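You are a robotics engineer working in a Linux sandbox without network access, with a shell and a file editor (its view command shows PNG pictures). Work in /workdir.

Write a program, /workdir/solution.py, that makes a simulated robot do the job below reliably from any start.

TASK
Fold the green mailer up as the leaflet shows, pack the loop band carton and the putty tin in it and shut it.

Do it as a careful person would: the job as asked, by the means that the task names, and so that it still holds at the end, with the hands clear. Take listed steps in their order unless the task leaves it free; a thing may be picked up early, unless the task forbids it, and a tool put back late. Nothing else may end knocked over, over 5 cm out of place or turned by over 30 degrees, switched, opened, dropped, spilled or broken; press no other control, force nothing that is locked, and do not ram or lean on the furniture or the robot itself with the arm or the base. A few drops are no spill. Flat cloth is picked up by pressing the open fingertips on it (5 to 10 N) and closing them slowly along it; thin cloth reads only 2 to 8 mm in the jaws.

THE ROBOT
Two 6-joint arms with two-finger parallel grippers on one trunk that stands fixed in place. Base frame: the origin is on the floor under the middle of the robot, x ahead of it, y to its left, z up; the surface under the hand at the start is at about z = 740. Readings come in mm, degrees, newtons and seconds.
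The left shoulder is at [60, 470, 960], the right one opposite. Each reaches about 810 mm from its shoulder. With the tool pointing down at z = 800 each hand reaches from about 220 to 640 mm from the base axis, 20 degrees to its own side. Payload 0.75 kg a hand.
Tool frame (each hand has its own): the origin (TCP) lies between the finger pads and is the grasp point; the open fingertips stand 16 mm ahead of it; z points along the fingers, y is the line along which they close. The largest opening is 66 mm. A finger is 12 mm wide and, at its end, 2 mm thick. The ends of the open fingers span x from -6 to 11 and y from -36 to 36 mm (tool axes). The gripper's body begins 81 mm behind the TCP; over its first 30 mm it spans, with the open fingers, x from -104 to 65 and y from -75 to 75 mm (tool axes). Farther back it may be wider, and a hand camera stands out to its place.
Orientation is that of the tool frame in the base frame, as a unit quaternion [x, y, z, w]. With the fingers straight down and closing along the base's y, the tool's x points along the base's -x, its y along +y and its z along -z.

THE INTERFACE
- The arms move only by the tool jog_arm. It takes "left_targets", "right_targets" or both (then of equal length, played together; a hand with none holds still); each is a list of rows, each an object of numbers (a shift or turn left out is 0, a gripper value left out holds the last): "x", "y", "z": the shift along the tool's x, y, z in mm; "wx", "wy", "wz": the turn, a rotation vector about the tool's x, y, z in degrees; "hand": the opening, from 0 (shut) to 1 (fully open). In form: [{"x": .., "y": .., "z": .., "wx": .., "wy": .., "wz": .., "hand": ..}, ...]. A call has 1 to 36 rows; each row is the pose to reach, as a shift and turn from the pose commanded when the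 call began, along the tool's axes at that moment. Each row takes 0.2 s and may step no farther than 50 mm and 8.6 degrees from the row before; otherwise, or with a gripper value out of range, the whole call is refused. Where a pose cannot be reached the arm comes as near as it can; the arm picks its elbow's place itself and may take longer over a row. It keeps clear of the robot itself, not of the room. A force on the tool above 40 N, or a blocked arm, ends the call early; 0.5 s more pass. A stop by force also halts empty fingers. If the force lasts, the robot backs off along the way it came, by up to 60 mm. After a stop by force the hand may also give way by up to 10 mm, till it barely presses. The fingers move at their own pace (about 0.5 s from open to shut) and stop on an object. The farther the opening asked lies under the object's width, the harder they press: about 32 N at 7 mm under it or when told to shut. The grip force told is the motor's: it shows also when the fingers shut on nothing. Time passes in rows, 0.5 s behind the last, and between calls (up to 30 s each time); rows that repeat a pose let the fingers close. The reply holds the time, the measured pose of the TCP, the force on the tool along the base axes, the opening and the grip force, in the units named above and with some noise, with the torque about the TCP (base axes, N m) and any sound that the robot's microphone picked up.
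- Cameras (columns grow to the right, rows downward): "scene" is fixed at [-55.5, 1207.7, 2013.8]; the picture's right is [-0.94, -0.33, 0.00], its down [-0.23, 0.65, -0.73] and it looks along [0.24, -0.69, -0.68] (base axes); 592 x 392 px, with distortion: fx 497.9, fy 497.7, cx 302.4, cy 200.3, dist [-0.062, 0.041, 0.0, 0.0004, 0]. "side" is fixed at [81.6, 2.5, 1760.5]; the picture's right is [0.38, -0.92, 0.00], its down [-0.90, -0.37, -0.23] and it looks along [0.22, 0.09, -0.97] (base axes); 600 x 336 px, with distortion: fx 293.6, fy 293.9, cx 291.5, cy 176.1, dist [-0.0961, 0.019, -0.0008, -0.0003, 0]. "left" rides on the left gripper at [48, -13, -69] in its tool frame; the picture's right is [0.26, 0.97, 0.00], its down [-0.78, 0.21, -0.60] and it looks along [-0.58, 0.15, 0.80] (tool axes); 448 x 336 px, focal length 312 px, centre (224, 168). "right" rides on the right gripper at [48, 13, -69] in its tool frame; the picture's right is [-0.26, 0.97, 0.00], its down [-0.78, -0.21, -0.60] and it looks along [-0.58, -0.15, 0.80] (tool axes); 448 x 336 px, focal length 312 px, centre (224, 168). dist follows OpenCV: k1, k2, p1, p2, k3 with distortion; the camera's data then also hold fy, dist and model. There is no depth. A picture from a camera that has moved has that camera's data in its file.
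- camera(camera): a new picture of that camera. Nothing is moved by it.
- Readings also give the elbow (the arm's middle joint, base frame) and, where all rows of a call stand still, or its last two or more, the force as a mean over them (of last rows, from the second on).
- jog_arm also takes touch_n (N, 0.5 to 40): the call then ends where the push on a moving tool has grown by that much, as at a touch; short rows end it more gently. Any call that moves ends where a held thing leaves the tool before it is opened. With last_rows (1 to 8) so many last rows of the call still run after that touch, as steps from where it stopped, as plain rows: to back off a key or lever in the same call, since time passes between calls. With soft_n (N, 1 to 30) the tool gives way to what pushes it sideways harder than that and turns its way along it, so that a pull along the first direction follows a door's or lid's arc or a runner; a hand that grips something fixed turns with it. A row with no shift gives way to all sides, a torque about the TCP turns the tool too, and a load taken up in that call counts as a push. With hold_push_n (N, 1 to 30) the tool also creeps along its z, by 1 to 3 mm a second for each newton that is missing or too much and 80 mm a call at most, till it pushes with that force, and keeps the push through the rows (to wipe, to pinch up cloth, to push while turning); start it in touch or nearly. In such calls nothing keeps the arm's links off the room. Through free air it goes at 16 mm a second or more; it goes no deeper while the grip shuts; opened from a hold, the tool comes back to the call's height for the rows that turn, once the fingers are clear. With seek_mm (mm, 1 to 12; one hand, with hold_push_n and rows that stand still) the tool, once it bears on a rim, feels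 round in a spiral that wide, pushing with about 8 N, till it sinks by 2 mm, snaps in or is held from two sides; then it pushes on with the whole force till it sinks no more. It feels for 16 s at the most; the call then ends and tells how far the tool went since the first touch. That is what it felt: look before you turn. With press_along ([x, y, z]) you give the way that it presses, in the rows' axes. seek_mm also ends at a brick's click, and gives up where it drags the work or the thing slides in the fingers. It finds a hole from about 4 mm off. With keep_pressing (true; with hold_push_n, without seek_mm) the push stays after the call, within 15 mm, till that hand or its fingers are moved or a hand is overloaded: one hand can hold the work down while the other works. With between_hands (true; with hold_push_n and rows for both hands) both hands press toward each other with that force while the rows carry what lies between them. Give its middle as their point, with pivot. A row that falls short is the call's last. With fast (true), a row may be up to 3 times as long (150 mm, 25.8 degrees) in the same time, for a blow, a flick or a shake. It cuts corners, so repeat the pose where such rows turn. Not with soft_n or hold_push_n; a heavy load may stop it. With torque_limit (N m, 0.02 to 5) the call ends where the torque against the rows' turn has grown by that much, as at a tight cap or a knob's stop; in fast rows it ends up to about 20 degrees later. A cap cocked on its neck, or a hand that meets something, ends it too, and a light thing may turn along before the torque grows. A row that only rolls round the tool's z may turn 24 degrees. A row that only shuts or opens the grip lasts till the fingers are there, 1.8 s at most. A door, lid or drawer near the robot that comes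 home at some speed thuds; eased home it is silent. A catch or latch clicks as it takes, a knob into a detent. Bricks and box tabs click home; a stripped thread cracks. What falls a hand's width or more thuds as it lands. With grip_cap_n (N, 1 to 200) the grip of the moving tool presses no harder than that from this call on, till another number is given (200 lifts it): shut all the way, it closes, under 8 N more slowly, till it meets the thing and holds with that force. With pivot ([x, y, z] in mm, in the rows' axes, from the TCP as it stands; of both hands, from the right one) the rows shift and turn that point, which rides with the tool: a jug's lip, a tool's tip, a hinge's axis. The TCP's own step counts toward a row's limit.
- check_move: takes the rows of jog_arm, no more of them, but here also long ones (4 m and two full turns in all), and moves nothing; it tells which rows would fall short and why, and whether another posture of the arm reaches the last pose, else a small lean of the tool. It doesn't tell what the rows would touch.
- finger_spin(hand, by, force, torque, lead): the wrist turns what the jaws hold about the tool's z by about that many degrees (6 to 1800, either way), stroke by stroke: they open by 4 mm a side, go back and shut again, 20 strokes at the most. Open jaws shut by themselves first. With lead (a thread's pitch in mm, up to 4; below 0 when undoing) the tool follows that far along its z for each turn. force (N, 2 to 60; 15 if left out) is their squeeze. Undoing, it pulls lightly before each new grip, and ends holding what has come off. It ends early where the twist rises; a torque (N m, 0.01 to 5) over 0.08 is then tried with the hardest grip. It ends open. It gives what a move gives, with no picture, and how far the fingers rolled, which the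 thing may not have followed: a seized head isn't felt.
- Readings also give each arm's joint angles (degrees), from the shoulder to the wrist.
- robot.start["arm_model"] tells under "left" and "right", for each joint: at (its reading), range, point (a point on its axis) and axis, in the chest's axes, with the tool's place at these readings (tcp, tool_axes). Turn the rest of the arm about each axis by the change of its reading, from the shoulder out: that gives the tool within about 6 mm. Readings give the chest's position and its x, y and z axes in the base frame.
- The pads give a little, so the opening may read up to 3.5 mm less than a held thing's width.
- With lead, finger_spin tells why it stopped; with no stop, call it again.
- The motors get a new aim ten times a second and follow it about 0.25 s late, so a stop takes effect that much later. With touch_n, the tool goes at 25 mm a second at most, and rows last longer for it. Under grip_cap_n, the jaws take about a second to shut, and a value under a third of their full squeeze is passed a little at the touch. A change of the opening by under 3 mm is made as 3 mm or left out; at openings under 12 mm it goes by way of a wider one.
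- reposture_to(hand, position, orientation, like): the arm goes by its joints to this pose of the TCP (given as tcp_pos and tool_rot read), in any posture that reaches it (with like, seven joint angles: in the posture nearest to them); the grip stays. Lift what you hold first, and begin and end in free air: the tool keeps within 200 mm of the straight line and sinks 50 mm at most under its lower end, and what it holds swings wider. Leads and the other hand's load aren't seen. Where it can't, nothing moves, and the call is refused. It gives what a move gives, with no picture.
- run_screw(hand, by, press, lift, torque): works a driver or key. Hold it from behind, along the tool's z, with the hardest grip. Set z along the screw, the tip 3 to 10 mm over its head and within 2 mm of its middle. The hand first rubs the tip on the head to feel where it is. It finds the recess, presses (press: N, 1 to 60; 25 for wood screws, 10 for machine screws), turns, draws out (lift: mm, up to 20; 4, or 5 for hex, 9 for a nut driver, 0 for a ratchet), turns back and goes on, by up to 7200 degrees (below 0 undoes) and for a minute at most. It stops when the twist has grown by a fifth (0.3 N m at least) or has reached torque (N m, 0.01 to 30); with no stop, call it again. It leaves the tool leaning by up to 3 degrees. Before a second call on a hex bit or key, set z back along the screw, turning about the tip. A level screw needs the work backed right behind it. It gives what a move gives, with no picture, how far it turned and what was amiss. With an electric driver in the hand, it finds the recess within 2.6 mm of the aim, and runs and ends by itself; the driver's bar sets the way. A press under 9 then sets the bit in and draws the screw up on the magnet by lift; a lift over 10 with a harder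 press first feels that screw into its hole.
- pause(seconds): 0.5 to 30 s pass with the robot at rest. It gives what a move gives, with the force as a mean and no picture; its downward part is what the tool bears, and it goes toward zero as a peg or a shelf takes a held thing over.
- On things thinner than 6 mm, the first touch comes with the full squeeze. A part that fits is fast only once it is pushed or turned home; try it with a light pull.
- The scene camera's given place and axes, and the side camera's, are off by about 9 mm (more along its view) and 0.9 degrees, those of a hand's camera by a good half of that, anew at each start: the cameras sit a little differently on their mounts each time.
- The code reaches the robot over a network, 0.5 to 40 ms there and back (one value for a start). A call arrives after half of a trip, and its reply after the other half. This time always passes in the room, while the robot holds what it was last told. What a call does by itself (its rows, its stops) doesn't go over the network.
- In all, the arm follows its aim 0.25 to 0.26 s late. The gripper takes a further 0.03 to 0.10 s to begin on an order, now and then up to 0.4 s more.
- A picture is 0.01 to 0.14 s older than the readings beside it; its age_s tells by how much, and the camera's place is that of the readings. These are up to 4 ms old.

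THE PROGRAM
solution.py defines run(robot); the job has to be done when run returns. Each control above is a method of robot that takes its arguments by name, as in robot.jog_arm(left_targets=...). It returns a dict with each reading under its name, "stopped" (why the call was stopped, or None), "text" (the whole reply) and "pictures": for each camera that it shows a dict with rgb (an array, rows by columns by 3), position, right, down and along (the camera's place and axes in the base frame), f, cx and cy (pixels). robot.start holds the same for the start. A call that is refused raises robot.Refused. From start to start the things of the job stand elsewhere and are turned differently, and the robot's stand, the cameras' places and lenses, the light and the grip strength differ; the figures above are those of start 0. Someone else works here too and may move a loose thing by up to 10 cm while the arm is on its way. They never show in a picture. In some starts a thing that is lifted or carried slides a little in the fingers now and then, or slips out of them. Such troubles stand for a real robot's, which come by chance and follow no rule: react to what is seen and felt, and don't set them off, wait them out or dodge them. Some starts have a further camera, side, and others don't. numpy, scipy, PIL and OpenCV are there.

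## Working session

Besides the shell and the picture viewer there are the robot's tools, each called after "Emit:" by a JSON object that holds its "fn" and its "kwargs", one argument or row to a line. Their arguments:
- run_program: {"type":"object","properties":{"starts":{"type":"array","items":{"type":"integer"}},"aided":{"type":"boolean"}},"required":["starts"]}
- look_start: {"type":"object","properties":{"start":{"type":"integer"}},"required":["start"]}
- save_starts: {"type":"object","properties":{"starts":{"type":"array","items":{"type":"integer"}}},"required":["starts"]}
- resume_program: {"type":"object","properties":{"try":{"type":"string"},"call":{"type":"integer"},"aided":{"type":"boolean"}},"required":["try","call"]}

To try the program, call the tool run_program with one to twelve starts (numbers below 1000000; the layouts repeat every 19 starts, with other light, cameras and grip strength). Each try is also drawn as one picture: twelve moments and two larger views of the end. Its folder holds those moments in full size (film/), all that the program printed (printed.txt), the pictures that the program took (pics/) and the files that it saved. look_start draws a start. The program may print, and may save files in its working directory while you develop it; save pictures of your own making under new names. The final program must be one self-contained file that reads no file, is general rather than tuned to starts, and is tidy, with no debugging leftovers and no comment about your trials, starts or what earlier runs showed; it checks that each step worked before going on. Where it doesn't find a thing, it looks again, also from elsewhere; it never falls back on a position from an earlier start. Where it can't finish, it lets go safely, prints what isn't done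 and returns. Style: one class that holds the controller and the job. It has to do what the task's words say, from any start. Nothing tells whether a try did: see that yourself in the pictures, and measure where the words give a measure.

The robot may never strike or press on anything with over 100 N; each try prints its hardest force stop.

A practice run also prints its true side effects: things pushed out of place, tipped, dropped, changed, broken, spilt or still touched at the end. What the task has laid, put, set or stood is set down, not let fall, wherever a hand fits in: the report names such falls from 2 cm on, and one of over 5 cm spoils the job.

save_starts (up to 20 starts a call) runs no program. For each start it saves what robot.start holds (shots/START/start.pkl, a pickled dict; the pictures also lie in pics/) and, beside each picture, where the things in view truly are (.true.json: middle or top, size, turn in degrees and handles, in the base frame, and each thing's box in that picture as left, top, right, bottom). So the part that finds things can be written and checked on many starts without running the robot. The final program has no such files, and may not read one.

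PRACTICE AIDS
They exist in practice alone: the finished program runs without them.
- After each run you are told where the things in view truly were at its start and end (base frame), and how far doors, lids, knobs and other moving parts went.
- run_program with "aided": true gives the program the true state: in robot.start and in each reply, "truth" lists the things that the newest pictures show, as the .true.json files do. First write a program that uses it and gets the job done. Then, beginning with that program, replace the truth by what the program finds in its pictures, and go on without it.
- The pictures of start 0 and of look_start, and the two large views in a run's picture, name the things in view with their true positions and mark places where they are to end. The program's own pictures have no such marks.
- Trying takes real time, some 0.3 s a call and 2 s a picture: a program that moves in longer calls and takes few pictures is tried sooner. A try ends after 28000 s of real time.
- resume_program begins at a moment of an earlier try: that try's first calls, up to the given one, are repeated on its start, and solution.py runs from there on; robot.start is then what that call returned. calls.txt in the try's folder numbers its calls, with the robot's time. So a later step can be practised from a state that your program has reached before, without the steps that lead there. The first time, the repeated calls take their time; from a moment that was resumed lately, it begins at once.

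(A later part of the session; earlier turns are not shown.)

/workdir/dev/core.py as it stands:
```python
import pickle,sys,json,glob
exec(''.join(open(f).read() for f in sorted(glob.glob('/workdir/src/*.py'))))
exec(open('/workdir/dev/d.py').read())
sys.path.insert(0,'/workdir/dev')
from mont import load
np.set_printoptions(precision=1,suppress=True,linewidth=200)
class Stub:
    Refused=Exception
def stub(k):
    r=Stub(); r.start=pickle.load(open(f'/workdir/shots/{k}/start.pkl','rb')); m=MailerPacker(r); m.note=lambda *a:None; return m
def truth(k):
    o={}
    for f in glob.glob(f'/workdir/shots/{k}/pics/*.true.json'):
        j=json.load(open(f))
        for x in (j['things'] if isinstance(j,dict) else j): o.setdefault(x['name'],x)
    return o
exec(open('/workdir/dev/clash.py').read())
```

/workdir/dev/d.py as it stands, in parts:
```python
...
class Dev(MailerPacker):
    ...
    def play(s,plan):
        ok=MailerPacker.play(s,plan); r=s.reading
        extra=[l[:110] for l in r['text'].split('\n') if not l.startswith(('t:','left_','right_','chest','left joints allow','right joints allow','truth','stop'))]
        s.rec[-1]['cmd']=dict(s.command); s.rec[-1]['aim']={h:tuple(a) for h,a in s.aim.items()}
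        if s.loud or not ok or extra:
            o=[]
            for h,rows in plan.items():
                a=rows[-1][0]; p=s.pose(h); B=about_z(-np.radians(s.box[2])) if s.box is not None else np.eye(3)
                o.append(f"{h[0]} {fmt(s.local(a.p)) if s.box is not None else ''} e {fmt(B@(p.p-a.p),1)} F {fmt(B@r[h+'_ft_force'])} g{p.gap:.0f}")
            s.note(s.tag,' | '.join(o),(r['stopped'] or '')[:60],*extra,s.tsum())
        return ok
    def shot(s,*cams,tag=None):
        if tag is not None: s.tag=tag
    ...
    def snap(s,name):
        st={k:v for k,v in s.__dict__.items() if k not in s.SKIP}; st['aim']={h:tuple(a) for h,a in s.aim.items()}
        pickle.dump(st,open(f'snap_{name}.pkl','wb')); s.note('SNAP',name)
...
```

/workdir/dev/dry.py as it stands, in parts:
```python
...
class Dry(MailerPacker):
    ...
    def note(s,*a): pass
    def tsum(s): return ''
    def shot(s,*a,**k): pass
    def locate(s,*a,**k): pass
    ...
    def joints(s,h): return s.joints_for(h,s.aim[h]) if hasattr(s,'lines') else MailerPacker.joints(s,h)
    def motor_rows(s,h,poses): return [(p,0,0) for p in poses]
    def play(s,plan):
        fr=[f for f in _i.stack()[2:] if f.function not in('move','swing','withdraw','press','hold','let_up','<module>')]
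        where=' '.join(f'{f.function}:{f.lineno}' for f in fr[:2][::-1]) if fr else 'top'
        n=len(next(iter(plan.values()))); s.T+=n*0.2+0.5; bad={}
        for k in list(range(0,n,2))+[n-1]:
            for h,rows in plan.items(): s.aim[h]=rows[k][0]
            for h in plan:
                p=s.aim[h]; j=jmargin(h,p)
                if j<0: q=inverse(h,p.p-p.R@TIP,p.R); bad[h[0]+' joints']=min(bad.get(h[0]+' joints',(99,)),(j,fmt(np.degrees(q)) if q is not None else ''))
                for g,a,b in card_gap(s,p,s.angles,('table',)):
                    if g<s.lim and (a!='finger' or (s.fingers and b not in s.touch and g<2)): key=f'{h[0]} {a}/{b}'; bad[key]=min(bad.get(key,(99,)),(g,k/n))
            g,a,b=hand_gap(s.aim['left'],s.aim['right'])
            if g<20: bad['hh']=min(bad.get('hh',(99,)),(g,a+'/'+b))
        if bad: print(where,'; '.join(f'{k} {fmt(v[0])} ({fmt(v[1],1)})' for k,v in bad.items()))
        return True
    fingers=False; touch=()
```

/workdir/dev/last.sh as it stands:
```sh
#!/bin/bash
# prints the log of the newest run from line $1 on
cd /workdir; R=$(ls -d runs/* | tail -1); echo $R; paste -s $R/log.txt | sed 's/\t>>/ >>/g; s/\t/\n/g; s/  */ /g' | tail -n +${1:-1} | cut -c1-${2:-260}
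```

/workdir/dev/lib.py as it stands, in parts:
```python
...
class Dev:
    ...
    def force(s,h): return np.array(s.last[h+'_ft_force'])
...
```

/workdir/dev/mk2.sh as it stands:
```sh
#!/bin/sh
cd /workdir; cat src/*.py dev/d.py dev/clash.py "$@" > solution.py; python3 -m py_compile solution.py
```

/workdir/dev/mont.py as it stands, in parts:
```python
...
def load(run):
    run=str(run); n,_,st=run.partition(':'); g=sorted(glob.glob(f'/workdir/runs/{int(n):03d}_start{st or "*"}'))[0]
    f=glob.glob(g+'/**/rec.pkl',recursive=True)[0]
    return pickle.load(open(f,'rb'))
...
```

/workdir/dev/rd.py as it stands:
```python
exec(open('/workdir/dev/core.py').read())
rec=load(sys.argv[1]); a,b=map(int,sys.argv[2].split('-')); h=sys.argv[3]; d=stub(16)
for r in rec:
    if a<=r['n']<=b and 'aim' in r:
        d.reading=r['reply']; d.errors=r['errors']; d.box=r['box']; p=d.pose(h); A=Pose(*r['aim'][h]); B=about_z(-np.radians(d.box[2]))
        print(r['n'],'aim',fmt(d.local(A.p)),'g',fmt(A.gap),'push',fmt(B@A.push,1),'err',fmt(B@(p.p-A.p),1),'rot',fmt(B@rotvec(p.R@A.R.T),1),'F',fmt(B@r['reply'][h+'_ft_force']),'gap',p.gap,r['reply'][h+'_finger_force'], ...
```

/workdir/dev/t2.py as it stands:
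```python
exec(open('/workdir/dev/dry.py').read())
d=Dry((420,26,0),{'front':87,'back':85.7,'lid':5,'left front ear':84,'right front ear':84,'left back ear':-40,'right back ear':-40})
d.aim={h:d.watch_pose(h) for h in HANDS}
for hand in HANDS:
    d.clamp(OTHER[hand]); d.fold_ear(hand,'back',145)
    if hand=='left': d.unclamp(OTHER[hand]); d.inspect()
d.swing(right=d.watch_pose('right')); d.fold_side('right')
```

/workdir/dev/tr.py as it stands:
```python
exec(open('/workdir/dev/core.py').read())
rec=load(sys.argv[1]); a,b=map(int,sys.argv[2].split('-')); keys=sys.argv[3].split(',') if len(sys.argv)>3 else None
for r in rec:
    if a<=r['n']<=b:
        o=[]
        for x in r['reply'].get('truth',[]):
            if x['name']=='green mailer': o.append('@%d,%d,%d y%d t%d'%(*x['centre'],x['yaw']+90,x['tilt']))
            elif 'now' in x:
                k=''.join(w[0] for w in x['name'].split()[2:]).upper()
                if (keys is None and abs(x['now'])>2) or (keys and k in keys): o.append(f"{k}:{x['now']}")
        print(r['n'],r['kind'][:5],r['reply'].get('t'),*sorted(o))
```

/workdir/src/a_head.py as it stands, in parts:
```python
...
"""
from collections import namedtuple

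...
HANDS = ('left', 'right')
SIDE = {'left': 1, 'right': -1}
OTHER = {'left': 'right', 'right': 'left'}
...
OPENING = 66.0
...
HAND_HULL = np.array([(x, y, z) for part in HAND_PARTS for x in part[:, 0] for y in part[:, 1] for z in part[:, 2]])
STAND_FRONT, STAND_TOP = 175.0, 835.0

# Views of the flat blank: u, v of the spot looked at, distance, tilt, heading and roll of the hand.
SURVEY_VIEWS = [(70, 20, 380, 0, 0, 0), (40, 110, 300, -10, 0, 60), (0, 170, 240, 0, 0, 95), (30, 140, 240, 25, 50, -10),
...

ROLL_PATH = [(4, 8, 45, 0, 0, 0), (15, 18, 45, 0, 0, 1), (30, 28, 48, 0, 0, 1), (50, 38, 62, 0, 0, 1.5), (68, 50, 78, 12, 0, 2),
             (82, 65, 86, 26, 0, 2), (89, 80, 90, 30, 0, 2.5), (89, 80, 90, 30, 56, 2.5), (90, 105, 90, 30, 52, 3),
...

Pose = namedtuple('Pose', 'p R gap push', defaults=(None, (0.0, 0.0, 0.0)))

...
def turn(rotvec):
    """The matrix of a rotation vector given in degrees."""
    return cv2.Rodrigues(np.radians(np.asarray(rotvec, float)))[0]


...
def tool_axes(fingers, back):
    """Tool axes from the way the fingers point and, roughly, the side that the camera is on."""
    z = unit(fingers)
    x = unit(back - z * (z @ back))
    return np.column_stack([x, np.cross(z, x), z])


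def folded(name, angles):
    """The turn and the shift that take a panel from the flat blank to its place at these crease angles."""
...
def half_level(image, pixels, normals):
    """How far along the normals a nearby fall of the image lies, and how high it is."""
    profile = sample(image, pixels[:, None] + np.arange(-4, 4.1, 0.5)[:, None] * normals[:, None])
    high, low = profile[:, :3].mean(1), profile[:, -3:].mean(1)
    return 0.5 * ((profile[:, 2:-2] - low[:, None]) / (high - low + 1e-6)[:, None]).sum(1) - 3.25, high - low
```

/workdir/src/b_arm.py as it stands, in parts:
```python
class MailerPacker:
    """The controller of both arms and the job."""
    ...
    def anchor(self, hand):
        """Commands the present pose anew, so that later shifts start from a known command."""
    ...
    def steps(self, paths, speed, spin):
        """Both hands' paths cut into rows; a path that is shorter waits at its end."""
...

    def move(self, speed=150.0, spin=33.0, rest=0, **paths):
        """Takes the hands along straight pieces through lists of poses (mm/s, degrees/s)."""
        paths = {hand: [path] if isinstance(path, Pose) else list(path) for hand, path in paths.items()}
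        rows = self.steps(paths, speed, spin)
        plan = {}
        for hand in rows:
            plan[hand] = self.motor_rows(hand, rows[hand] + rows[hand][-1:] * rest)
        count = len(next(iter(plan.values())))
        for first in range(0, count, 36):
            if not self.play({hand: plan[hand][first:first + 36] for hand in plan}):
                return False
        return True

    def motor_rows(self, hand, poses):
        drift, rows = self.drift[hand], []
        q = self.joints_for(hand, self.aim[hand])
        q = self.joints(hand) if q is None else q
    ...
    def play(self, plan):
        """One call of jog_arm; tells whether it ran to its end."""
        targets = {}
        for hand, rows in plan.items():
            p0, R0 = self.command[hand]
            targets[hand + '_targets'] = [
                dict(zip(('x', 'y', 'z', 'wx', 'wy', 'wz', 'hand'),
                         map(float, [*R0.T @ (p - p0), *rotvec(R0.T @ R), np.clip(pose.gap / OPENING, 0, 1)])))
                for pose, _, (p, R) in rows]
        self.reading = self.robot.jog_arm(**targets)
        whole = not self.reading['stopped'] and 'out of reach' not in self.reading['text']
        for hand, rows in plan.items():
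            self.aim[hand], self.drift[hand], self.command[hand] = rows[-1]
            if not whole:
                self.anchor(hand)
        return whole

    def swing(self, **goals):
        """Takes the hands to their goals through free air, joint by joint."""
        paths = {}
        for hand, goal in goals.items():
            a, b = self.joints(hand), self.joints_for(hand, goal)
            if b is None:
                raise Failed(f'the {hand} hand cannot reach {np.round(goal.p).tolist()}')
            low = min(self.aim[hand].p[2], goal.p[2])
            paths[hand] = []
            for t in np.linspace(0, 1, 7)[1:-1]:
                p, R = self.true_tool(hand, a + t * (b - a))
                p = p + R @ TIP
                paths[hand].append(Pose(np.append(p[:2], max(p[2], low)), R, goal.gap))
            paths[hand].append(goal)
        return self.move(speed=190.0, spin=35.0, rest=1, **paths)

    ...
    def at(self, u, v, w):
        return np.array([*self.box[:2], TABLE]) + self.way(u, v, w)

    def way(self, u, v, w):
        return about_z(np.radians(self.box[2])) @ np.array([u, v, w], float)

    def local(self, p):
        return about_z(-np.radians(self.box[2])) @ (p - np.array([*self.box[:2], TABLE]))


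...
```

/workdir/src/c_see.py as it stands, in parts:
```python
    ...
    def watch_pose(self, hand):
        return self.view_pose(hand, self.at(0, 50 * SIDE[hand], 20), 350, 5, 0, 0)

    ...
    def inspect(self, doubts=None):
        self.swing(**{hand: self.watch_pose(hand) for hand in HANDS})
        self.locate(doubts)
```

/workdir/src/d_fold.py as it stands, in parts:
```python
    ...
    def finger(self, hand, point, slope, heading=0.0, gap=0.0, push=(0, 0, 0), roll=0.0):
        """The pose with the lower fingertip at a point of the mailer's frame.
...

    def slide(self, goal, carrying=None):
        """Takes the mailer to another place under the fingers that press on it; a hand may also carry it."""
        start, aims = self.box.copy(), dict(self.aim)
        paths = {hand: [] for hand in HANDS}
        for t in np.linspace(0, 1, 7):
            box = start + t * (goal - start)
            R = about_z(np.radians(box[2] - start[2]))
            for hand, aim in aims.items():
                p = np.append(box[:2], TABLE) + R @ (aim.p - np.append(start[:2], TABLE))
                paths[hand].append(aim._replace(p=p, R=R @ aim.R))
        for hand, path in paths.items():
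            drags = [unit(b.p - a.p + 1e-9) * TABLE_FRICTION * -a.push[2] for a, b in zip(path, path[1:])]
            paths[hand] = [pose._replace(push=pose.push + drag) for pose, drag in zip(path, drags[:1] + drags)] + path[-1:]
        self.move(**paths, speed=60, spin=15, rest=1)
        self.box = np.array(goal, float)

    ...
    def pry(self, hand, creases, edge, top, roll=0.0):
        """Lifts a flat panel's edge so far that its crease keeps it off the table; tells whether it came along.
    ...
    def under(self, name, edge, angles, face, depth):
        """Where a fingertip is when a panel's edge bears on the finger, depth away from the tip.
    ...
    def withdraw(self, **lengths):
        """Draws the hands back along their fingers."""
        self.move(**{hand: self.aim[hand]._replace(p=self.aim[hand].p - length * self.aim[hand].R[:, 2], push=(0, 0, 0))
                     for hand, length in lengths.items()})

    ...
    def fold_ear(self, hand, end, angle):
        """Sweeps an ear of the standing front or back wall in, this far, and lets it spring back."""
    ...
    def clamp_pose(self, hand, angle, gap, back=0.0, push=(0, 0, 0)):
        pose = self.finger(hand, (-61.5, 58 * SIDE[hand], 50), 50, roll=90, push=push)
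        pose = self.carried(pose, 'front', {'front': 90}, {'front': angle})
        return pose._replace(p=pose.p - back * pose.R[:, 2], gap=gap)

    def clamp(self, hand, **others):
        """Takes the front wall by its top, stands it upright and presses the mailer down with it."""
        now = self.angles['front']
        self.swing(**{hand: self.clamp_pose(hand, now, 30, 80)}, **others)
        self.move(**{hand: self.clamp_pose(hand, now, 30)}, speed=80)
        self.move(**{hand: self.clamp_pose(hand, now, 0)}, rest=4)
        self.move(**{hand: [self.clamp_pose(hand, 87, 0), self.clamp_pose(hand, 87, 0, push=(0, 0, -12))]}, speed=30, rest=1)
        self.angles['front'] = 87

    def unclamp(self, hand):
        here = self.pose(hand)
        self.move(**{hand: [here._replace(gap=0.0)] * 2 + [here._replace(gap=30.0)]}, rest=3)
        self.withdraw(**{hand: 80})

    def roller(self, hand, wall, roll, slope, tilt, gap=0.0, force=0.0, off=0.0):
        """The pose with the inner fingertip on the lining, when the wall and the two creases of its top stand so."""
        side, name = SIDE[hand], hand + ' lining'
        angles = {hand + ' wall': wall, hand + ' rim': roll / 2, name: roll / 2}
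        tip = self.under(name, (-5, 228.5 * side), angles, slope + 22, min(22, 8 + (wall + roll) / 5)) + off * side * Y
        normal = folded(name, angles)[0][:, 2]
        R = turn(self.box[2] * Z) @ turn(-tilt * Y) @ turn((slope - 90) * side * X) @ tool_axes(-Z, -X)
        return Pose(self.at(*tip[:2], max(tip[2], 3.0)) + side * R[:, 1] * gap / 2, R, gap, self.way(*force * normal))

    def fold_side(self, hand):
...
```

```bash
cd /workdir && python3 - <<'E'
s=open('src/d_fold.py').read()
s=s.replace("""    def slide(self, goal, carrying=None):
        \"\"\"Takes the mailer to another place under the fingers that press on it; a hand may also carry it.\"\"\"
        start, aims = self.box.copy(), dict(self.aim)
        paths = {hand: [] for hand in HANDS}""","""    def slide(self, goal, hands=HANDS):
        \"\"\"Takes the mailer to another place, with the hands that press on it or hold it.\"\"\"
        start, aims = self.box.copy(), {hand: self.aim[hand] for hand in hands}
        paths = {hand: [] for hand in hands}""")
s=s.replace("""        self.move(**{hand: [self.clamp_pose(hand, 87, 0), self.clamp_pose(hand, 87, 0, push=(0, 0, -12))]}, speed=30, rest=1)
""","""        self.move(**{hand: self.clamp_pose(hand, 87, 0)}, speed=30)
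        if np.abs(self.box - STATION).max() > 6:
            self.slide(STATION, [hand])
        self.move(**{hand: self.clamp_pose(hand, 87, 0, push=(0, 0, -12))}, rest=2)
""")
open('src/d_fold.py','w').write(s)
s=open('src/a_head.py').read()
s=s.replace("STAND_FRONT, STAND_TOP = 175.0, 835.0\n","STAND_FRONT, STAND_TOP = 175.0, 835.0\nSTATION = np.array([390.0, 0.0, 0.0])\n")
open('src/a_head.py','w').write(s)
E
cat > dev/e29.py <<'E'
def main(d):
    start(d,'042_start16','ears'); d.loud=False
    d.angles.update({'left back ear':89,'right back ear':-41,'back':87,'front':86.5}); d.box=np.array([422.5,26.5,0])
    for h in HANDS: d.anchor(h)
    d.aim['left']=d.aim['left']._replace(gap=0.); d.aim['right']=d.aim['right']._replace(gap=66.)
    d.unclamp('left'); d.inspect()
    d.clamp('left'); d.swing(right=d.watch_pose('right')); d.locate(None,['right'])
    d.fold_ear('right','back',145); d.note(d.tsum())
    d.swing(right=d.watch_pose('right')); d.locate({'right back ear':8},['right'])
    d.snap('ears')
    d.fold_side('right'); d.swing(right=d.watch_pose('right')); d.shot('right'); d.note('end',d.tsum())
E
sh dev/mk2.sh dev/h.py dev/e29.py; sed -i 's/(420,26,0)/(390,0,0)/' dev/t2.py; python3 dev/t2.py
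```

```text
fold_ear:963 l housing/left wing 5 (1.0); l cam/left front ear 6 (1.0)
fold_ear:966 l housing/left wing 5 (0.0); l cam/left front ear 6 (0.0)
fold_ear:963 r housing/right wing 5 (1.0); r cam/right front ear 6 (1.0)
fold_ear:966 r housing/right wing 5 (0.0); r cam/right front ear 6 (0.0)
fold_side:1008 r housing/flap 4 (0.3)
```

Emit:
{"fn": "resume_program", "kwargs": {
  "try": "044_start16",
  "call": 186,
  "aided": true
}}

```text
start 16: the program ran to its end; ended at 516 s after 66 calls; force stops 0; side effects: pack box front is still touched; picture: runs/045_start16/film.png
truly, at the start (base frame, mm): green mailer middle [311.0, -11.0, 741.0], turned -88.0 degrees; loop band carton middle [234.0, 358.0, 749.0], turned -5.0 degrees; green mailer inside top [315.0, -11.0, 743.0], turned -88.0 degrees; putty tin middle [430.0, -255.0, 749.0], turned 87.0 degrees; green mailer right outer wall middle [314.0, -141.0, 741.0], turned to 0.0 degrees (shut 90.0, open 0.0); green mailer right back ear middle [406.0, -131.0, 741.0], turned to 0.0 degrees (shut 90.0, open 0.0); green mailer right wall top middle [315.0, -176.0, 741.0], turned to 0.0 degrees (shut 90.0, open 0.0); green mailer back wall middle [404.0, -8.0, 741.0], turned to -0.0 degrees (shut 90.0, open 0.0); green mailer right inner wall middle [316.0, -210.0, 741.0], turned to 0.0 degrees (shut 90.0, open 0.0); green mailer right front ear middle [222.0, -136.0, 741.0], turned to -0.0 degrees (shut 90.0, open 0.0); green mailer front wall middle [218.0, -13.0, 741.0], turned to 0.0 degrees (shut 90.0, open 0.0); green mailer left outer wall middle [307.0, 119.0, 741.0], turned to 0.0 degrees (shut 90.0, open 0.0); green mailer left wall top middle [306.0, 154.0, 741.0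], turned to 0.0 degrees (shut 90.0, open 0.0); green mailer left back ear middle [399.0, 114.0, 741.0], turned to 0.0 degrees (shut 90.0, open 0.0); green mailer left inner wall middle [305.0, 188.0, 741.0], turned to 0.0 degrees (shut 90.0, open 0.0); green mailer right lid wing middle [499.0, -116.0, 741.0], turned to 0.0 degrees (shut 90.0, open 0.0)
truly, at the end (base frame, mm): green mailer middle [383.0, -2.0, 742.0], turned -91.0 degrees; loop band carton middle [234.0, 358.0, 749.0], turned -5.0 degrees; green mailer inside top [387.0, -2.0, 744.0], turned -91.0 degrees; putty tin middle [429.0, -266.0, 749.0], turned 88.0 degrees; green mailer left front ear middle [348.0, 96.0, 773.0], turned to 83.7 degrees (shut 90.0, open 0.0); green mailer front wall middle [320.0, -1.0, 773.0], turned to 87.3 degrees (shut 90.0, open 0.0); green mailer left back ear middle [420.0, 93.0, 773.0], turned to 88.8 degrees (shut 90.0, open 0.0); green mailer left outer wall middle [384.0, 128.0, 742.0], turned to 0.3 degrees (shut 90.0, open 0.0); green mailer left wall top middle [384.0, 163.0, 742.0], turned to -0.0 degrees (shut 90.0, open 0.0); green mailer back wall middle [446.0, -2.0, 774.0], turned to 86.6 degrees (shut 90.0, open 0.0); green mailer left lid wing middle [449.0, 108.0, 865.0], turned to -5.5 degrees (shut 90.0, open 0.0); green mailer lid middle [446.0, -2.0, 865.0], turned to 5.3 degrees (shut 90.0, open 0.0); green mailer left inner wall middle [385.0, 197.0, 742.0], turned to -0.0 degrees (shut 90.0, open 0.0); green mailer right front ear middle [346.0, -99.0, 774.0], turned to 84.8 degrees (shut 90.0, open 0.0); green mailer right inner wall middle [382.0, -111.0, 814.0], turned to 44.2 degrees (shut 90.0, open 0.0); green mailer right back ear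 middle [418.0, -98.0, 774.0], turned to 88.5 degrees (shut 90.0, open 0.0)
truly, parts that move: green mailer right outer wall turns from 90 (shut) to 0 (open) degrees: 0 at the start, 0 to 90.4 on the way, 50.6 at the end; green mailer right back ear turns from 90 (shut) to 0 (open) degrees: 0 at the start, -40.1 to 148.7 on the way, 88.5 at the end; green mailer right wall top turns from 90 (shut) to 0 (open) degrees: 0 at the start, 0 to 99.3 on the way, 54.7 at the end; green mailer back wall turns from 90 (shut) to 0 (open) degrees: -0 at the start, -0 to 88 on the way, 86.6 at the end; green mailer right inner wall turns from 90 (shut) to 0 (open) degrees: 0 at the start, -0.1 to 83.9 on the way, 44.2 at the end; green mailer right front ear turns from 90 (shut) to 0 (open) degrees: -0 at the start, -0 to 90.1 on the way, 84.8 at the end; green mailer front wall turns from 90 (shut) to 0 (open) degrees: 0 at the start, 0 to 87.9 on the way, 87.3 at the end; green mailer left outer wall turns from 90 (shut) to 0 (open) degrees: 0 at the start, 0 to 0.3 on the way, 0.3 at the end
```

```bash
cd /workdir && bash dev/last.sh 1 200
```

```text
runs/045_start16
174 LOC 423.10,25.87,-0.00 vs 418.00,22.00,0.00 share 0.87 FW=86.6~0.3(86.7) BW=87.3~0.7(88.0) L=6.2~1.2(5.4) LFE=86.3~1.1(83.8) LBE=89.9~0.8(88.9) LLW=-5.3~1.3(-5.5) RFE=86.7~1.0(84.7) RBE=-43.0~2.3(
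182 LOC 390.55,-0.12,-0.63 vs 385.00,-4.00,-1.00 share 0.78 FW=85.6~0.4(85.9) BW=87.0~1.0(88.0) L=6.7~1.5(5.4) LFE=86.3~4.0(83.8) LBE=88.4~2.4(88.9) LLW=-4.2~1.4(-5.5) RFE=86.9~1.1(84.7) RBE=-43.8~2.3
184 CLASH right 1.62 housing right wing
186 held @385,-2,742 y0 t0 BW:87.2 FW:85.7 L:5.4 LBE:88.9 LFE:83.8 RBE:148.7 RFE:84.6
186 CLASH right 1.62 housing right wing
188 @385,-2,741 y0 t0 BW:87.2 FW:85.7 LBE:88.9 LFE:83.8 RBE:88.5 RFE:84.6
190 LOC 390.94,2.58,0.10 vs 385.00,-2.00,0.00 share 0.71 FW=85.4~0.4(85.7) BW=85.7~1.2(87.2) L=7.3~1.8(5.4) LFE=86.3~4.0(83.8) LBE=86.8~1.9(88.9) LLW=-3.7~1.6(-5.5) RFE=87.5~1.2(84.6) RBE=90.7~0.9(88.
190 SNAP ears
198 chink 5.00 @386,0,742 y0 t0 BW:87.2 FW:86.3 LBE:88.9 LFE:83.8 LLW:-5.5 RBE:88.5 RFE:84.6
201 pry 5.81 0.31,1.53,0.86 @385,0,741 y1 t0 BW:87.2 FW:86.4 LBE:88.9 LFE:83.7 RBE:88.5 RFE:84.6 RIW:9.3 ROW:47.3 RWT:10.2
202 pried @385,0,741 y1 t0 BW:87.2 FW:86.5 LBE:88.9 LFE:83.7 RBE:88.5 RFE:84.6 ROW:19.1
204 roll 4,8,45,0,0,0 @385,0,741 y0 t0 BW:87.2 FW:86.6 LBE:88.9 LFE:83.7 LLW:-5.5 RBE:88.5 RFE:84.6 ROW:19.1
206 roll 15,18,45,0,0,1 @385,0,742 y0 t0 BW:87.2 FW:86.6 LBE:88.9 LFE:83.7 RBE:88.5 RFE:84.6 ROW:22.9
208 roll 30,28,48,0,0,1 @386,0,742 y1 t0 BW:87.2 FW:86.7 LBE:88.9 LFE:83.7 RBE:88.5 RFE:84.6 RIW:4.4 ROW:38.4 RWT:5
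210 roll 50,38,62,0,0,1.50 @386,0,742 y1 t0 BW:87.2 FW:86.8 LBE:88.9 LFE:83.7 RBE:88.5 RFE:85.6 RIW:9.3 ROW:58.9 RWT:10.1
212 roll 68,50,78,12,0,2 @385,0,742 y1 t0 FW:87.3 L:5.3 LBE:88.9 LFE:83.7 RBE:88.9 RFE:88.9 RIW:6.2 ROW:84.1 RWT:6.9
214 roll 82,65,86,26,0,2 @385,0,741 y0 t0 BW:85.9 FW:86.9 L:5.3 LBE:88.9 LFE:83.7 RBE:90.1 RFE:90.1 RIW:12.2 ROW:90.4 RWT:31.6
216 roll 89,80,90,30,0,2.50 @385,0,741 y0 t0 BW:85.9 FW:86.9 L:5.3 LBE:88.9 LFE:83.7 RBE:90 RFE:90 RIW:10.9 ROW:90.4 RWT:65.9
218 roll 89,80,90,30,56,2.50 @385,0,741 y0 t0 BW:85.9 FW:86.9 L:5.3 LBE:88.9 LFE:83.7 RBE:88.6 RFE:88.7 RIW:9.9 ROW:82.4 RWT:75.9
220 roll 90,105,90,30,52,3 @385,0,741 y0 t0 BW:86.4 FW:86.9 L:5.3 LBE:88.9 LFE:83.7 RBE:94.3 RFE:88.7 RIW:20.1 ROW:83 RWT:87.5
222 roll 90,130,90,30,36,3 @385,0,741 y1 t0 BW:86.8 FW:86.9 L:5.3 LBE:88.9 LFE:83.7 RBE:91.2 RFE:90 RIW:27.2 ROW:90.4 RWT:99.3
225 (90, 130) r -5,-85,32 e 5.3,-0.8,4.7 F -2,-4,-1 g21 @387,1,742 y1 t0 BW:86.8 FW:86.9 L:5.3 LBE:88.8 LFE:83.7 RBE:90.1 RFE:90 RIW:59.9 ROW:90.4 RWT:99
225 roll 90,155,90,30,22,2 @387,1,742 y1 t0 BW:86.8 FW:86.9 L:5.3 LBE:88.8 LFE:83.7 RBE:90.1 RFE:90 RIW:59.9 ROW:90.4 RWT:99
227 roll 90,180,90,30,10,0 @388,2,741 y1 t0 BW:86.8 FW:87 LBE:88.8 LFE:83.7 RBE:89.4 RFE:89.4 RIW:83.4 ROW:89 RWT:83.5
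229 pinched @388,2,741 y1 t0 BW:86.8 FW:87 LBE:88.8 LFE:83.7 RBE:89.4 RFE:89.4 RIW:83.9 ROW:89 RWT:83.2
233 end @383,-2,742 y-1 t0 BW:86.6 FW:87.3 L:5.3 LBE:88.8 LFE:83.7 LLW:-5.5 RBE:88.5 RFE:84.8 RIW:44.2
```

```bash
cd /workdir && python3 dev/rd.py 45 219-232 right | cut -c1-200; python3 dev/tr.py 45 222-233 ROW,RWT,RIW; python3 - <<'E'
exec(open('/workdir/dev/core.py').read())
for r in load(45):
    if r['n'] in (224,226,228,229): print(r['n'],r['kind'],[l[:200] for l in r['reply']['text'].split('\n') if not l.startswith(('t:','left_','right_','chest','truth'))])
E
python3 dev/mont.py 45 221,223,226,228 c=2 s=1.3
```

```text
220 aim -5,-81,60 g 52 push 0.0,-0.8,-2.9 err -0.2,0.9,1.2 rot -0.0,0.1,-0.3 F -4,-6,6 gap 53.1 0.4  []
222 aim -5,-80,44 g 36 push 0.0,-1.9,-2.3 err 3.1,0.8,3.2 rot 0.4,-0.4,-0.3 F -2,-1,10 gap 36.1 1.6  []
225 aim 0,-86,37 g 22 push 0.0,0.0,0.0 err -0.1,0.1,-0.0 rot -0.0,0.0,0.0 F -2,-4,-1 gap 21.0 2.0  []
227 aim -5,-95,26 g 10 push 0.0,0.0,0.0 err 5.9,6.5,11.6 rot 2.0,-0.9,-1.1 F 7,10,2 gap 15.5 20.4  []
229 aim -5,-95,26 g 0 push 0.0,0.0,0.0 err 5.8,6.4,11.6 rot 2.0,-0.9,-1.1 F 5,9,1 gap 15.3 20.3  []
230 aim -5,-95,26 g 30 push 0.0,0.0,0.0 err 2.0,3.9,8.7 rot 1.1,-0.6,-0.2 F -0,-1,0 gap 30.7 1.1  []
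231 aim -45,-95,95 g 30 push 0.0,0.0,0.0 err 0.4,1.3,1.3 rot 0.3,-0.2,0.1 F 5,10,-6 gap 30.4 0.1  []
232 aim -140,-161,200 g 66 push 0.0,0.0,0.0 err 0.6,1.1,2.6 rot 0.3,-0.2,-0.1 F 4,9,-2 gap 65.9 0.1  []
222 jog_a 504.8 @385,0,741 y1 t0 RIW:27.2 ROW:90.4 RWT:99.3
223 cam None @385,0,741 y1 t0 RIW:27.2 ROW:90.4 RWT:99.3
224 jog_a 506.3 @387,1,742 y1 t0 RIW:59.9 ROW:90.4 RWT:99.1
225 repos 507.0 @387,1,742 y1 t0 RIW:59.9 ROW:90.4 RWT:99.0
226 cam None @387,1,742 y1 t0 RIW:59.9 ROW:90.4 RWT:99.0
227 jog_a 508.1 @388,2,741 y1 t0 RIW:83.4 ROW:89.0 RWT:83.5
228 cam None @388,2,741 y1 t0 RIW:83.4 ROW:89.0 RWT:83.5
229 jog_a 509.9 @388,2,741 y1 t0 RIW:83.9 ROW:89.0 RWT:83.2
230 jog_a 511.4 @386,1,742 y0 t0 RIW:75.8 ROW:88.6 RWT:83.8
231 jog_a 512.5 @382,-2,742 y-1 t0 RIW:44.2 ROW:50.6 RWT:54.7
232 jog_a 515.7 @383,-2,742 y-1 t0 RIW:44.2
233 cam None @383,-2,742 y-1 t0 RIW:44.2
224 jog_arm ["right joints allow a turn about the tool's z of: [80.0, -270.0]", 'stopped in row 3 (right hand): the held thing left the tool; the commanded pose is now the measured one']
226 cam ['taken']
228 cam ['taken']
229 jog_arm ["right joints allow a turn about the tool's z of: [80.0, -270.0]"]Traceback (most recent call last):
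  File "/workdir/dev/mont.py", line 20, in <module>
    else: ns.append(int(x))
                    ~~~^^^
ValueError: invalid literal for int() with base 10: '221,223,226,228'
```

View /workdir/dev/a.png

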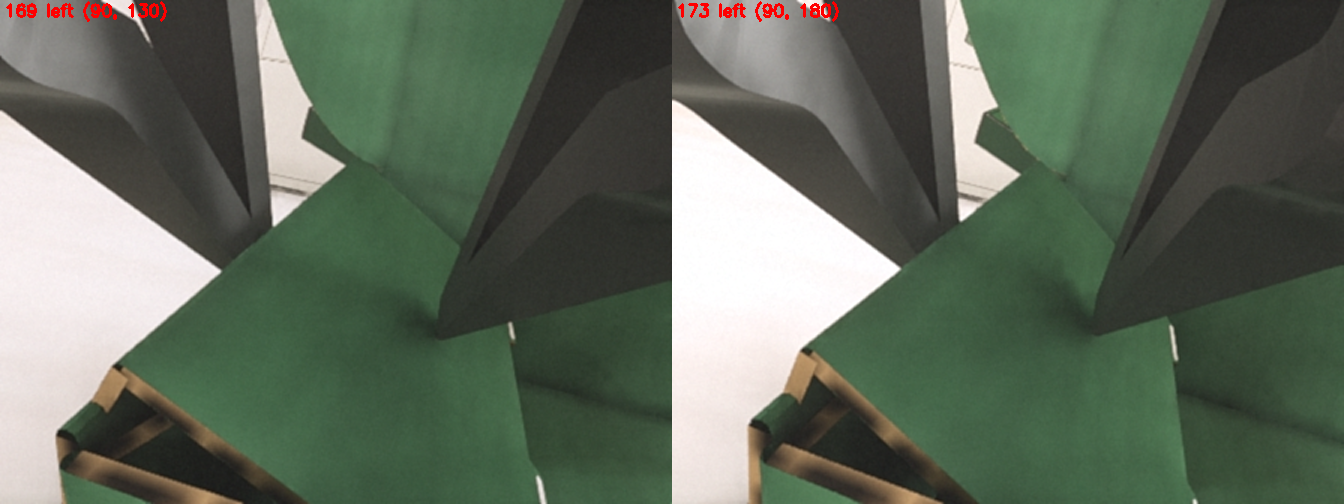

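```bash
cd /workdir && python3 dev/mont.py 45 223 228 233 c=3 s=1.1
```

```text
(370, 1479, 3)
```

View /workdir/dev/a.png

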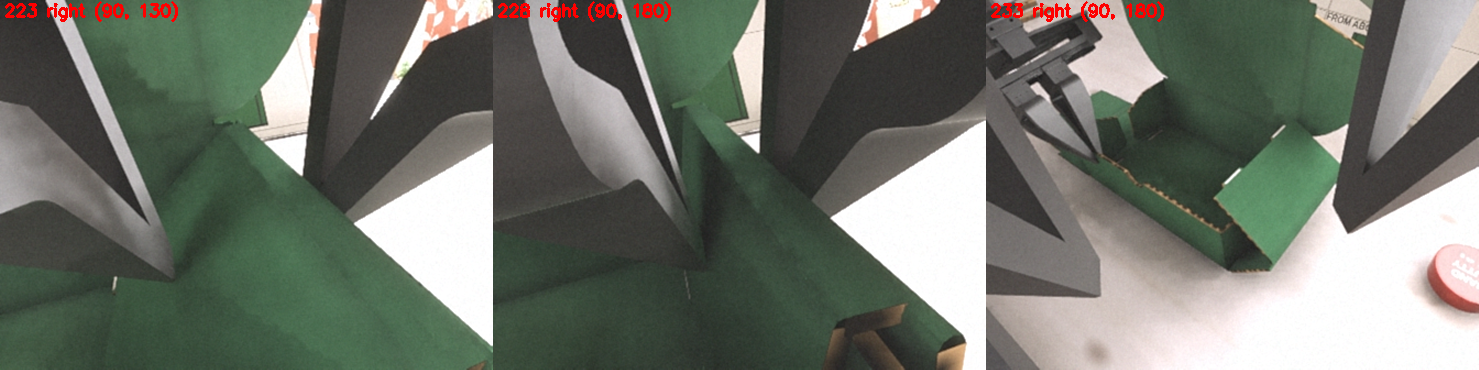

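```bash
cd /workdir && python3 - <<'E'
s=open('src/b_arm.py').read()
a=s.index("    def move("); b=s.index("    def motor_rows(")
s=s[:a]+'''    def move(self, speed=150.0, spin=33.0, rest=0, **paths):
        """Takes the hands along straight pieces through lists of poses (mm/s, degrees/s); tells if they got there."""
        paths = {hand: [path] if isinstance(path, Pose) else list(path) for hand, path in paths.items()}
        rows = {hand: poses + poses[-1:] * rest for hand, poses in self.steps(paths, speed, spin).items()}
        plan = {hand: self.motor_rows(hand, poses) for hand, poses in rows.items()}
        count = len(next(iter(plan.values())))
        for first in range(0, count, 36):
            stop = self.play({hand: plan[hand][first:first + 36] for hand in plan})
            if stop and 'left the tool' not in self.reading['text']:
                return False
            if stop:
                done = min(first + stop, count - 1)
                return self.move(speed, spin, **{hand: poses[done:] for hand, poses in rows.items()})
        return True

'''+s[b:]
a=s.index("        whole = not self.reading['stopped']"); b=s.index("    def swing(")
s=s[:a]+'''        stop = 0
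        if self.reading['stopped'] or 'out of reach' in self.reading['text']:
            row = re.search(r'in row (\\d+)', self.reading['text'])
            stop = min(int(row[1]) if row else 36, len(rows))
        reply = self.reading
        for hand, rows in plan.items():
            self.aim[hand], self.drift[hand], self.command[hand] = rows[stop - 1]
            if stop:
                self.anchor(hand)
        self.reading = dict(self.reading, text=reply['text'])
        return stop

'''+s[b:]
s=s.replace('"""One call of jog_arm; tells whether it ran to its end."""','"""One call of jog_arm; gives the row at which it was stopped, or 0."""')
open('src/b_arm.py','w').write(s)
s=open('src/a_head.py').read()
s=s.replace("from collections import namedtuple","import re\nfrom collections import namedtuple")
a=s.index("ROLL_PATH = "); b=s.index("Pose = namedtuple")
s=s[:a]+'''# Rolling a side in: angle of the wall and of the two creases on its top, slope and tilt of the hand, force.
LIFT_PATH = [(15, 18, 45, 0, 1), (30, 28, 48, 0, 1), (50, 38, 62, 0, 1.5), (68, 50, 78, 12, 2), (82, 65, 86, 26, 2),
             (89, 80, 90, 30, 2.5)]
TUCK_PATH = [(89, 80, 90, 30, 2.5), (90, 105, 92, 30, 3), (90, 130, 96, 30, 3), (90, 150, 102, 30, 2), (90, 162, 105, 30, 1)]

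'''+s[b:]
open('src/a_head.py','w').write(s)
s=open('src/d_fold.py').read()
a=s.index("    def roller(")
s=s[:a]+'''    def roller(self, hand, wall, roll, slope, tilt, force=0.0, astride=False, off=0.0):
        """The pose with the inner fingertip on the lining, when the wall and the two creases of its top stand so.

        Astride, the other finger keeps the wall up from outside.
        """
        side, name = SIDE[hand], hand + ' lining'
        rim = min(0.7 * roll, 92)
        angles = {hand + ' wall': wall, hand + ' rim': rim, name: roll - rim}
        depth = np.interp(wall + roll, (0, 70, 195, 240), (8, 20, 18, 13))
        tip = self.under(name, (-5, 228.5 * side), angles, slope + 22, depth) + off * side * Y
        R = turn(-tilt * Y) @ turn((slope - 90) * side * X) @ tool_axes(-Z, -X)
        gap = 0.0
        if astride:
            gap = min(OPENING, ([tip[0] - (66 - tip[2]) * np.tan(np.radians(tilt)), 101.5 * side, 66] - tip) @ R[:, 1] * side)
        R = turn(self.box[2] * Z) @ R
        return Pose(self.at(*tip[:2], max(tip[2], 3.0)) + side * R[:, 1] * gap / 2, R, gap,
                    self.way(*force * folded(name, angles)[0][:, 2]))

    def fold_side(self, hand):
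        side = SIDE[hand]
        self.swing(**{hand: self.finger(hand, (-10, 232 * side, 70), 80, 0, OPENING)})
        self.pry(hand, [hand + part for part in (' wall', ' rim', ' lining')], (-10, 228.5 * side), 27)
        self.note('pried', self.tsum())
        self.move(**{hand: self.roller(hand, 4, 8, 45, 0, off=15)}, speed=80)
        self.move(**{hand: [self.roller(hand, 4, 8, 45, 0)] + [self.roller(hand, *state) for state in LIFT_PATH]}, speed=30)
        self.tuck_side(hand)

    def tuck_side(self, hand):
        for state in TUCK_PATH:
            self.move(**{hand: self.roller(hand, *state, astride=True)}, speed=30)
            self.note('roll', state, self.tip(hand), self.tsum())
        self.shot(hand)
        home = self.roller(hand, 90, 180, 105, 30, astride=True)
        self.move(**{hand: [home, home._replace(gap=0.0)]}, rest=4, speed=20)
        self.note('pinched', self.tsum())
        self.shot(hand)
        self.move(**{hand: self.roller(hand, 90, 180, 90, 30, astride=True)._replace(gap=0.0)}, rest=2, spin=12)
        self.note('upright', self.tsum())
        self.shot(hand)
        self.move(**{hand: self.aim[hand]._replace(gap=34.0)}, rest=3)
        self.withdraw(**{hand: 90})
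        self.angles.update({hand + part: 90.0 for part in (' wall', ' rim', ' lining', ' front ear', ' back ear')})
'''
open('src/d_fold.py','w').write(s)
s=open('dev/d.py').read()
s=s.replace("ok=MailerPacker.play(s,plan); r=s.reading","stop=MailerPacker.play(s,plan); ok=not stop; r=s.reading").replace("        return ok\n","        return stop\n")
s=s.replace("'truth','stop'))]","'truth'))]")
open('dev/d.py','w').write(s)
s=open('dev/dry.py').read()
s=s.replace("        return True\n    fingers","        return 0\n    fingers")
open('dev/dry.py','w').write(s)
E
cat > dev/t2.py <<'E'
exec(open('/workdir/dev/dry.py').read())
for hand in HANDS:
  d=Dry((390,0,0),{'front':87,'back':87,'lid':5,'left front ear':84,'right front ear':84,'left back ear':88,'right back ear':88})
  d.clamp(OTHER[hand]); d.fold_side(hand)
for st in TUCK_PATH+[(90,180,105,30),(90,180,90,30)]:
    p=d.roller(hand,*st,astride=True); print(st,d.local(p.p),p.gap)
E
python3 dev/t2.py
cat > dev/e30.py <<'E'
def main(d):
    start(d,'045_start16','ears'); d.loud=False
    d.fold_side('right'); d.swing(right=d.watch_pose('right')); d.shot('right'); d.note('end',d.tsum()); d.snap('side')
E
sh dev/mk2.sh dev/h.py dev/e30.py; grep -n "SNAP\|^1[789]" runs/045_start16/calls.txt | tail -25 | cut -c1-60 | head -0; tail -3 runs/045_start16/calls.txt; grep -n camera runs/045_start16/calls.txt | sed -n 20,40p | cut -c1-50
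```

```text
fold_side:1025 l housing/flap 3 (0.9)
fold_side:1026 tuck_side:1030 l cam/front 5 (0.5)
fold_side:1026 tuck_side:1034 l cam/front 4 (0.2)
fold_side:1026 tuck_side:1037 l cam/front 5 (0.0)
fold_side:1025 r housing/flap 3 (0.9)
fold_side:1026 tuck_side:1030 r cam/front 5 (0.5)
fold_side:1026 tuck_side:1034 r cam/front 4 (0.2)
fold_side:1026 tuck_side:1037 r cam/front 5 (0.0)
(89, 80, 90, 30, 2.5) [ -5.  -77.2  77.9] 48.5809069585023
(90, 105, 92, 30, 3) [ -5.4 -76.1  57.7] 51.395917167478075
(90, 130, 96, 30, 3) [ -6.3 -80.2  38.8] 48.89913957239758
(90, 150, 102, 30, 2) [ -7.3 -88.1  28. ] 44.35111267679259
(90, 162, 105, 30, 1) [ -7.5 -94.2  24.1] 39.074091880492986
(90, 180, 105, 30) [  -6.7 -102.4   19.9] 25.85694093769646
(90, 180, 90, 30) [ -5.  -95.7  17. ] 11.595796706431784
250 512.5 s jog_arm
251 515.7 s jog_arm
252 515.7 s camera
47:47 68.8 s camera
75:75 129.9 s camera
84:84 162.0 s camera
85:85 162.0 s camera
117:117 216.7 s camera
122:122 239.7 s camera
123:123 239.7 s camera
124:124 239.8 s camera
125:125 239.8 s camera
145:145 302.1 s camera
146:146 302.1 s camera
166:166 365.0 s camera
167:167 365.0 s camera
181:181 405.1 s camera
182:182 405.1 s camera
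192:192 421.0 s camera
193:193 421.0 s camera
201:201 434.3 s camera
209:209 463.7 s camera
224:224 489.9 s camera
226:226 491.6 s camera
```

```bash
cd /workdir && sed -i 's/(90, 130, 96, 30, 3), (90, 150, 102, 30, 2), (90, 162, 105, 30, 1)/(90, 130, 96, 27, 3), (90, 150, 102, 24, 2), (90, 162, 105, 24, 1)/; s/(68, 50, 78, 12, 2)/(68, 50, 78, 15, 2)/; s/(82, 65, 86, 26, 2)/(82, 65, 86, 28, 2)/' src/a_head.py && sed -i 's/180, 105, 30, astride/180, 105, 24, astride/; s/180, 90, 30, astride/180, 90, 24, astride/' src/d_fold.py && python3 dev/t2.py | head -4; sed -i "s/d.loud=False/d.loud=False; d.n=209/" dev/e30.py; sh dev/mk2.sh dev/h.py dev/e30.py
```

```text
fold_side:1025 l housing/flap 6 (0.9)
fold_side:1026 tuck_side:1030 l cam/front 5 (0.5)
fold_side:1026 tuck_side:1034 l cam/front 1 (0.2)
fold_side:1026 tuck_side:1037 l cam/front 2 (0.0)
```

Emit:
{"fn": "resume_program", "kwargs": {
  "try": "045_start16",
  "call": 209,
  "aided": true
}}

```text
start 16: the program ran to its end; ended at 518 s after 32 calls; force stops 3, the hardest at 47 N; side effects: pack box front is still touched; picture: runs/046_start16/film.png
truly, at the start (base frame, mm): green mailer middle [311.0, -11.0, 741.0], turned -88.0 degrees; loop band carton middle [234.0, 358.0, 749.0], turned -5.0 degrees; green mailer inside top [315.0, -11.0, 743.0], turned -88.0 degrees; putty tin middle [430.0, -255.0, 749.0], turned 87.0 degrees; green mailer right outer wall middle [314.0, -141.0, 741.0], turned to 0.0 degrees (shut 90.0, open 0.0); green mailer right back ear middle [406.0, -131.0, 741.0], turned to 0.0 degrees (shut 90.0, open 0.0); green mailer right wall top middle [315.0, -176.0, 741.0], turned to 0.0 degrees (shut 90.0, open 0.0); green mailer back wall middle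 [404.0, -8.0, 741.0], turned to -0.0 degrees (shut 90.0, open 0.0); green mailer right inner wall middle [316.0, -210.0, 741.0], turned to 0.0 degrees (shut 90.0, open 0.0); green mailer right front ear middle [222.0, -136.0, 741.0], turned to -0.0 degrees (shut 90.0, open 0.0); green mailer front wall middle [218.0, -13.0, 741.0], turned to 0.0 degrees (shut 90.0, open 0.0); green mailer left outer wall middle [307.0, 119.0, 741.0], turned to 0.0 degrees (shut 90.0, open 0.0); green mailer left wall top middle [306.0, 154.0, 741.0], turned to 0.0 degrees (shut 90.0, open 0.0); green mailer left back ear middle [399.0, 114.0, 741.0], turned to 0.0 degrees (shut 90.0, open 0.0); green mailer left inner wall middle [305.0, 188.0, 741.0], turned to 0.0 degrees (shut 90.0, open 0.0); green mailer right lid wing middle [499.0, -116.0, 741.0], turned to 0.0 degrees (shut 90.0, open 0.0)
truly, at the end (base frame, mm): green mailer middle [396.0, 9.0, 742.0], turned -88.0 degrees; loop band carton middle [234.0, 358.0, 749.0], turned -5.0 degrees; green mailer inside top [400.0, 9.0, 743.0], turned -88.0 degrees; putty tin middle [429.0, -266.0, 749.0], turned 88.0 degrees; green mailer left front ear middle [356.0, 105.0, 773.0], turned to 83.6 degrees (shut 90.0, open 0.0); green mailer front wall middle [333.0, 6.0, 773.0], turned to 87.6 degrees (shut 90.0, open 0.0); green mailer left back ear middle [428.0, 106.0, 773.0], turned to 88.7 degrees (shut 90.0, open 0.0); green mailer left outer wall middle [390.0, 139.0, 742.0], turned to 0.0 degrees (shut 90.0, open 0.0); green mailer left wall top middle [389.0, 174.0, 742.0], turned to -0.0 degrees (shut 90.0, open 0.0); green mailer back wall middle [459.0, 12.0, 773.0], turned to 86.2 degrees (shut 90.0, open 0.0);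 green mailer left lid wing middle [457.0, 122.0, 865.0], turned to -5.5 degrees (shut 90.0, open 0.0); green mailer lid middle [460.0, 12.0, 864.0], turned to 5.3 degrees (shut 90.0, open 0.0); green mailer left inner wall middle [387.0, 208.0, 742.0], turned to -0.0 degrees (shut 90.0, open 0.0); green mailer right front ear middle [364.0, -90.0, 773.0], turned to 85.0 degrees (shut 90.0, open 0.0); green mailer right back ear middle [436.0, -85.0, 773.0], turned to 88.5 degrees (shut 90.0, open 0.0); green mailer right outer wall middle [401.0, -109.0, 766.0], turned to 51.0 degrees (shut 90.0, open 0.0)
truly, parts that move: green mailer right outer wall turns from 90 (shut) to 0 (open) degrees: 0 at the start, 0 to 90.4 on the way, 51 at the end; green mailer right back ear turns from 90 (shut) to 0 (open) degrees: 0 at the start, -40 to 148.7 on the way, 88.5 at the end; green mailer right wall top turns from 90 (shut) to 0 (open) degrees: 0 at the start, 0 to 97.6 on the way, 56.7 at the end; green mailer back wall turns from 90 (shut) to 0 (open) degrees: -0 at the start, -0 to 88 on the way, 86.2 at the end; green mailer right inner wall turns from 90 (shut) to 0 (open) degrees: 0 at the start, -0.1 to 11.7 on the way, 1.5 at the end; green mailer right front ear turns from 90 (shut) to 0 (open) degrees: -0 at the start, -0 to 91 on the way, 85 at the end; green mailer front wall turns from 90 (shut) to 0 (open) degrees: 0 at the start, 0 to 87.6 on the way, 87.6 at the end; green mailer left outer wall turns from 90 (shut) to 0 (open) degrees: 0 at the start, 0 to 0.2 on the way, 0 at the end
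```

```bash
cd /workdir && bash dev/last.sh 1 200 | sed 's/L[BF]E:[0-9.]* //g; s/LLW:[-0-9.]* //'
```

```text
runs/046_start16
217 chink 5.00 @386,0,742 y1 t0 BW:87.2 FW:86.3 RBE:88.5 RFE:84.6
220 pry 5.91 0.23,1.68,1.47 @386,0,741 y1 t0 BW:87.2 FW:86.4 RBE:88.5 RFE:84.6 RIW:9.3 ROW:47.4 RWT:10.2
221 pried @386,1,741 y1 t0 BW:87.2 FW:86.2 RBE:88.5 RFE:84.6 ROW:19.1
225 roll 89,80,90,30,2.50 -4.65,-99.76,78.83 @386,1,741 y1 t0 BW:85.8 FW:86.9 L:5.3 RBE:88.7 RFE:88.9 RIW:9.7 ROW:84 RWT:75.9
226 roll 90,105,92,30,3 -4.65,-45.21,66.13 @386,1,741 y1 t0 BW:85.8 FW:86.8 L:5.3 RBE:89.4 RFE:89.4 RIW:8.8 ROW:88.5 RWT:87.3
227 roll 90,130,96,27,3 -3.90,-45.55,62.93 @386,1,741 y1 t0 BW:85.8 FW:86.6 L:5.3 RBE:90.2 RFE:90.1 RIW:8.2 ROW:90.4 RWT:89.4
228 roll 90,150,102,24,2 -2.32,-50.50,59.44 @386,1,741 y1 t0 BW:85.8 FW:86.6 L:5.3 RBE:90.5 RFE:90.5 RIW:8 ROW:90.4 RWT:94.7
230 r -7,-94,24 e 4.2,20.8,39.1 F -3,-5,-0 g44 stops so far: 1, the hardest at 40 N stopped in row 2 (right hand): the force on the tool passed its limit at 40 N (the readings are from after the @386,
230 roll 90,162,105,24,1 -1.93,-54.24,60.12 @386,1,741 y1 t0 BW:85.7 FW:86.9 L:5.3 RBE:89.8 RFE:89.8 RIW:7.9 ROW:90.2 RWT:94.9
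231 CLASH right 1.00 cam front
233 r -6,-102,20 e 5.7,22.2,44.8 F -2,-5,-2 g29 stops so far: 2, the hardest at 42 N stopped in row 14 (right hand): the force on the tool passed its limit at 42 N (the readings are from after th @388
233 pinched @388,3,741 y1 t0 BW:85.9 FW:87 L:5.3 RBE:89.6 RFE:89.6 RIW:7.5 ROW:90 RWT:97.6
236 r -5,-96,17 e 20.7,10.0,53.0 F -2,-2,0 g0 stops so far: 3, the hardest at 47 N stopped in row 8 (right hand): the force on the tool passed its limit at 47 N (the readings are from after the @394,8
236 upright @394,8,741 y2 t0 BW:86.3 FW:87.4 L:5.3 RBE:90 RFE:90 ROW:90.4 RWT:68.6
237 CLASH right 0.00 housing flap
238 r 15,-86,70 e 5.7,-5.5,1.0 F -2,-6,0 g34 stops so far: 3, the hardest at 47 N @397,11,741 y3 t0 BW:86.2 FW:87.5 L:5.3 RBE:90.2 RFE:90 ROW:90.4 RWT:78.3
239 r -27,-88,149 e 0.2,1.1,0.7 F 6,11,-4 g34 stops so far: 3, the hardest at 47 N @396,9,741 y3 t0 BW:86.2 FW:87.6 L:5.3 RFE:85.1 ROW:51.3 RWT:56.7
240 r -140,-161,200 e 0.3,1.7,1.1 F 6,11,-1 g66 stops so far: 3, the hardest at 47 N @396,9,742 y2 t0 BW:86.2 FW:87.6 L:5.3 RBE:88.5 RFE:85 ROW:51
241 end @396,9,742 y2 t0 BW:86.2 FW:87.6 L:5.3 RBE:88.5 RFE:85 ROW:51
241 SNAP side
```

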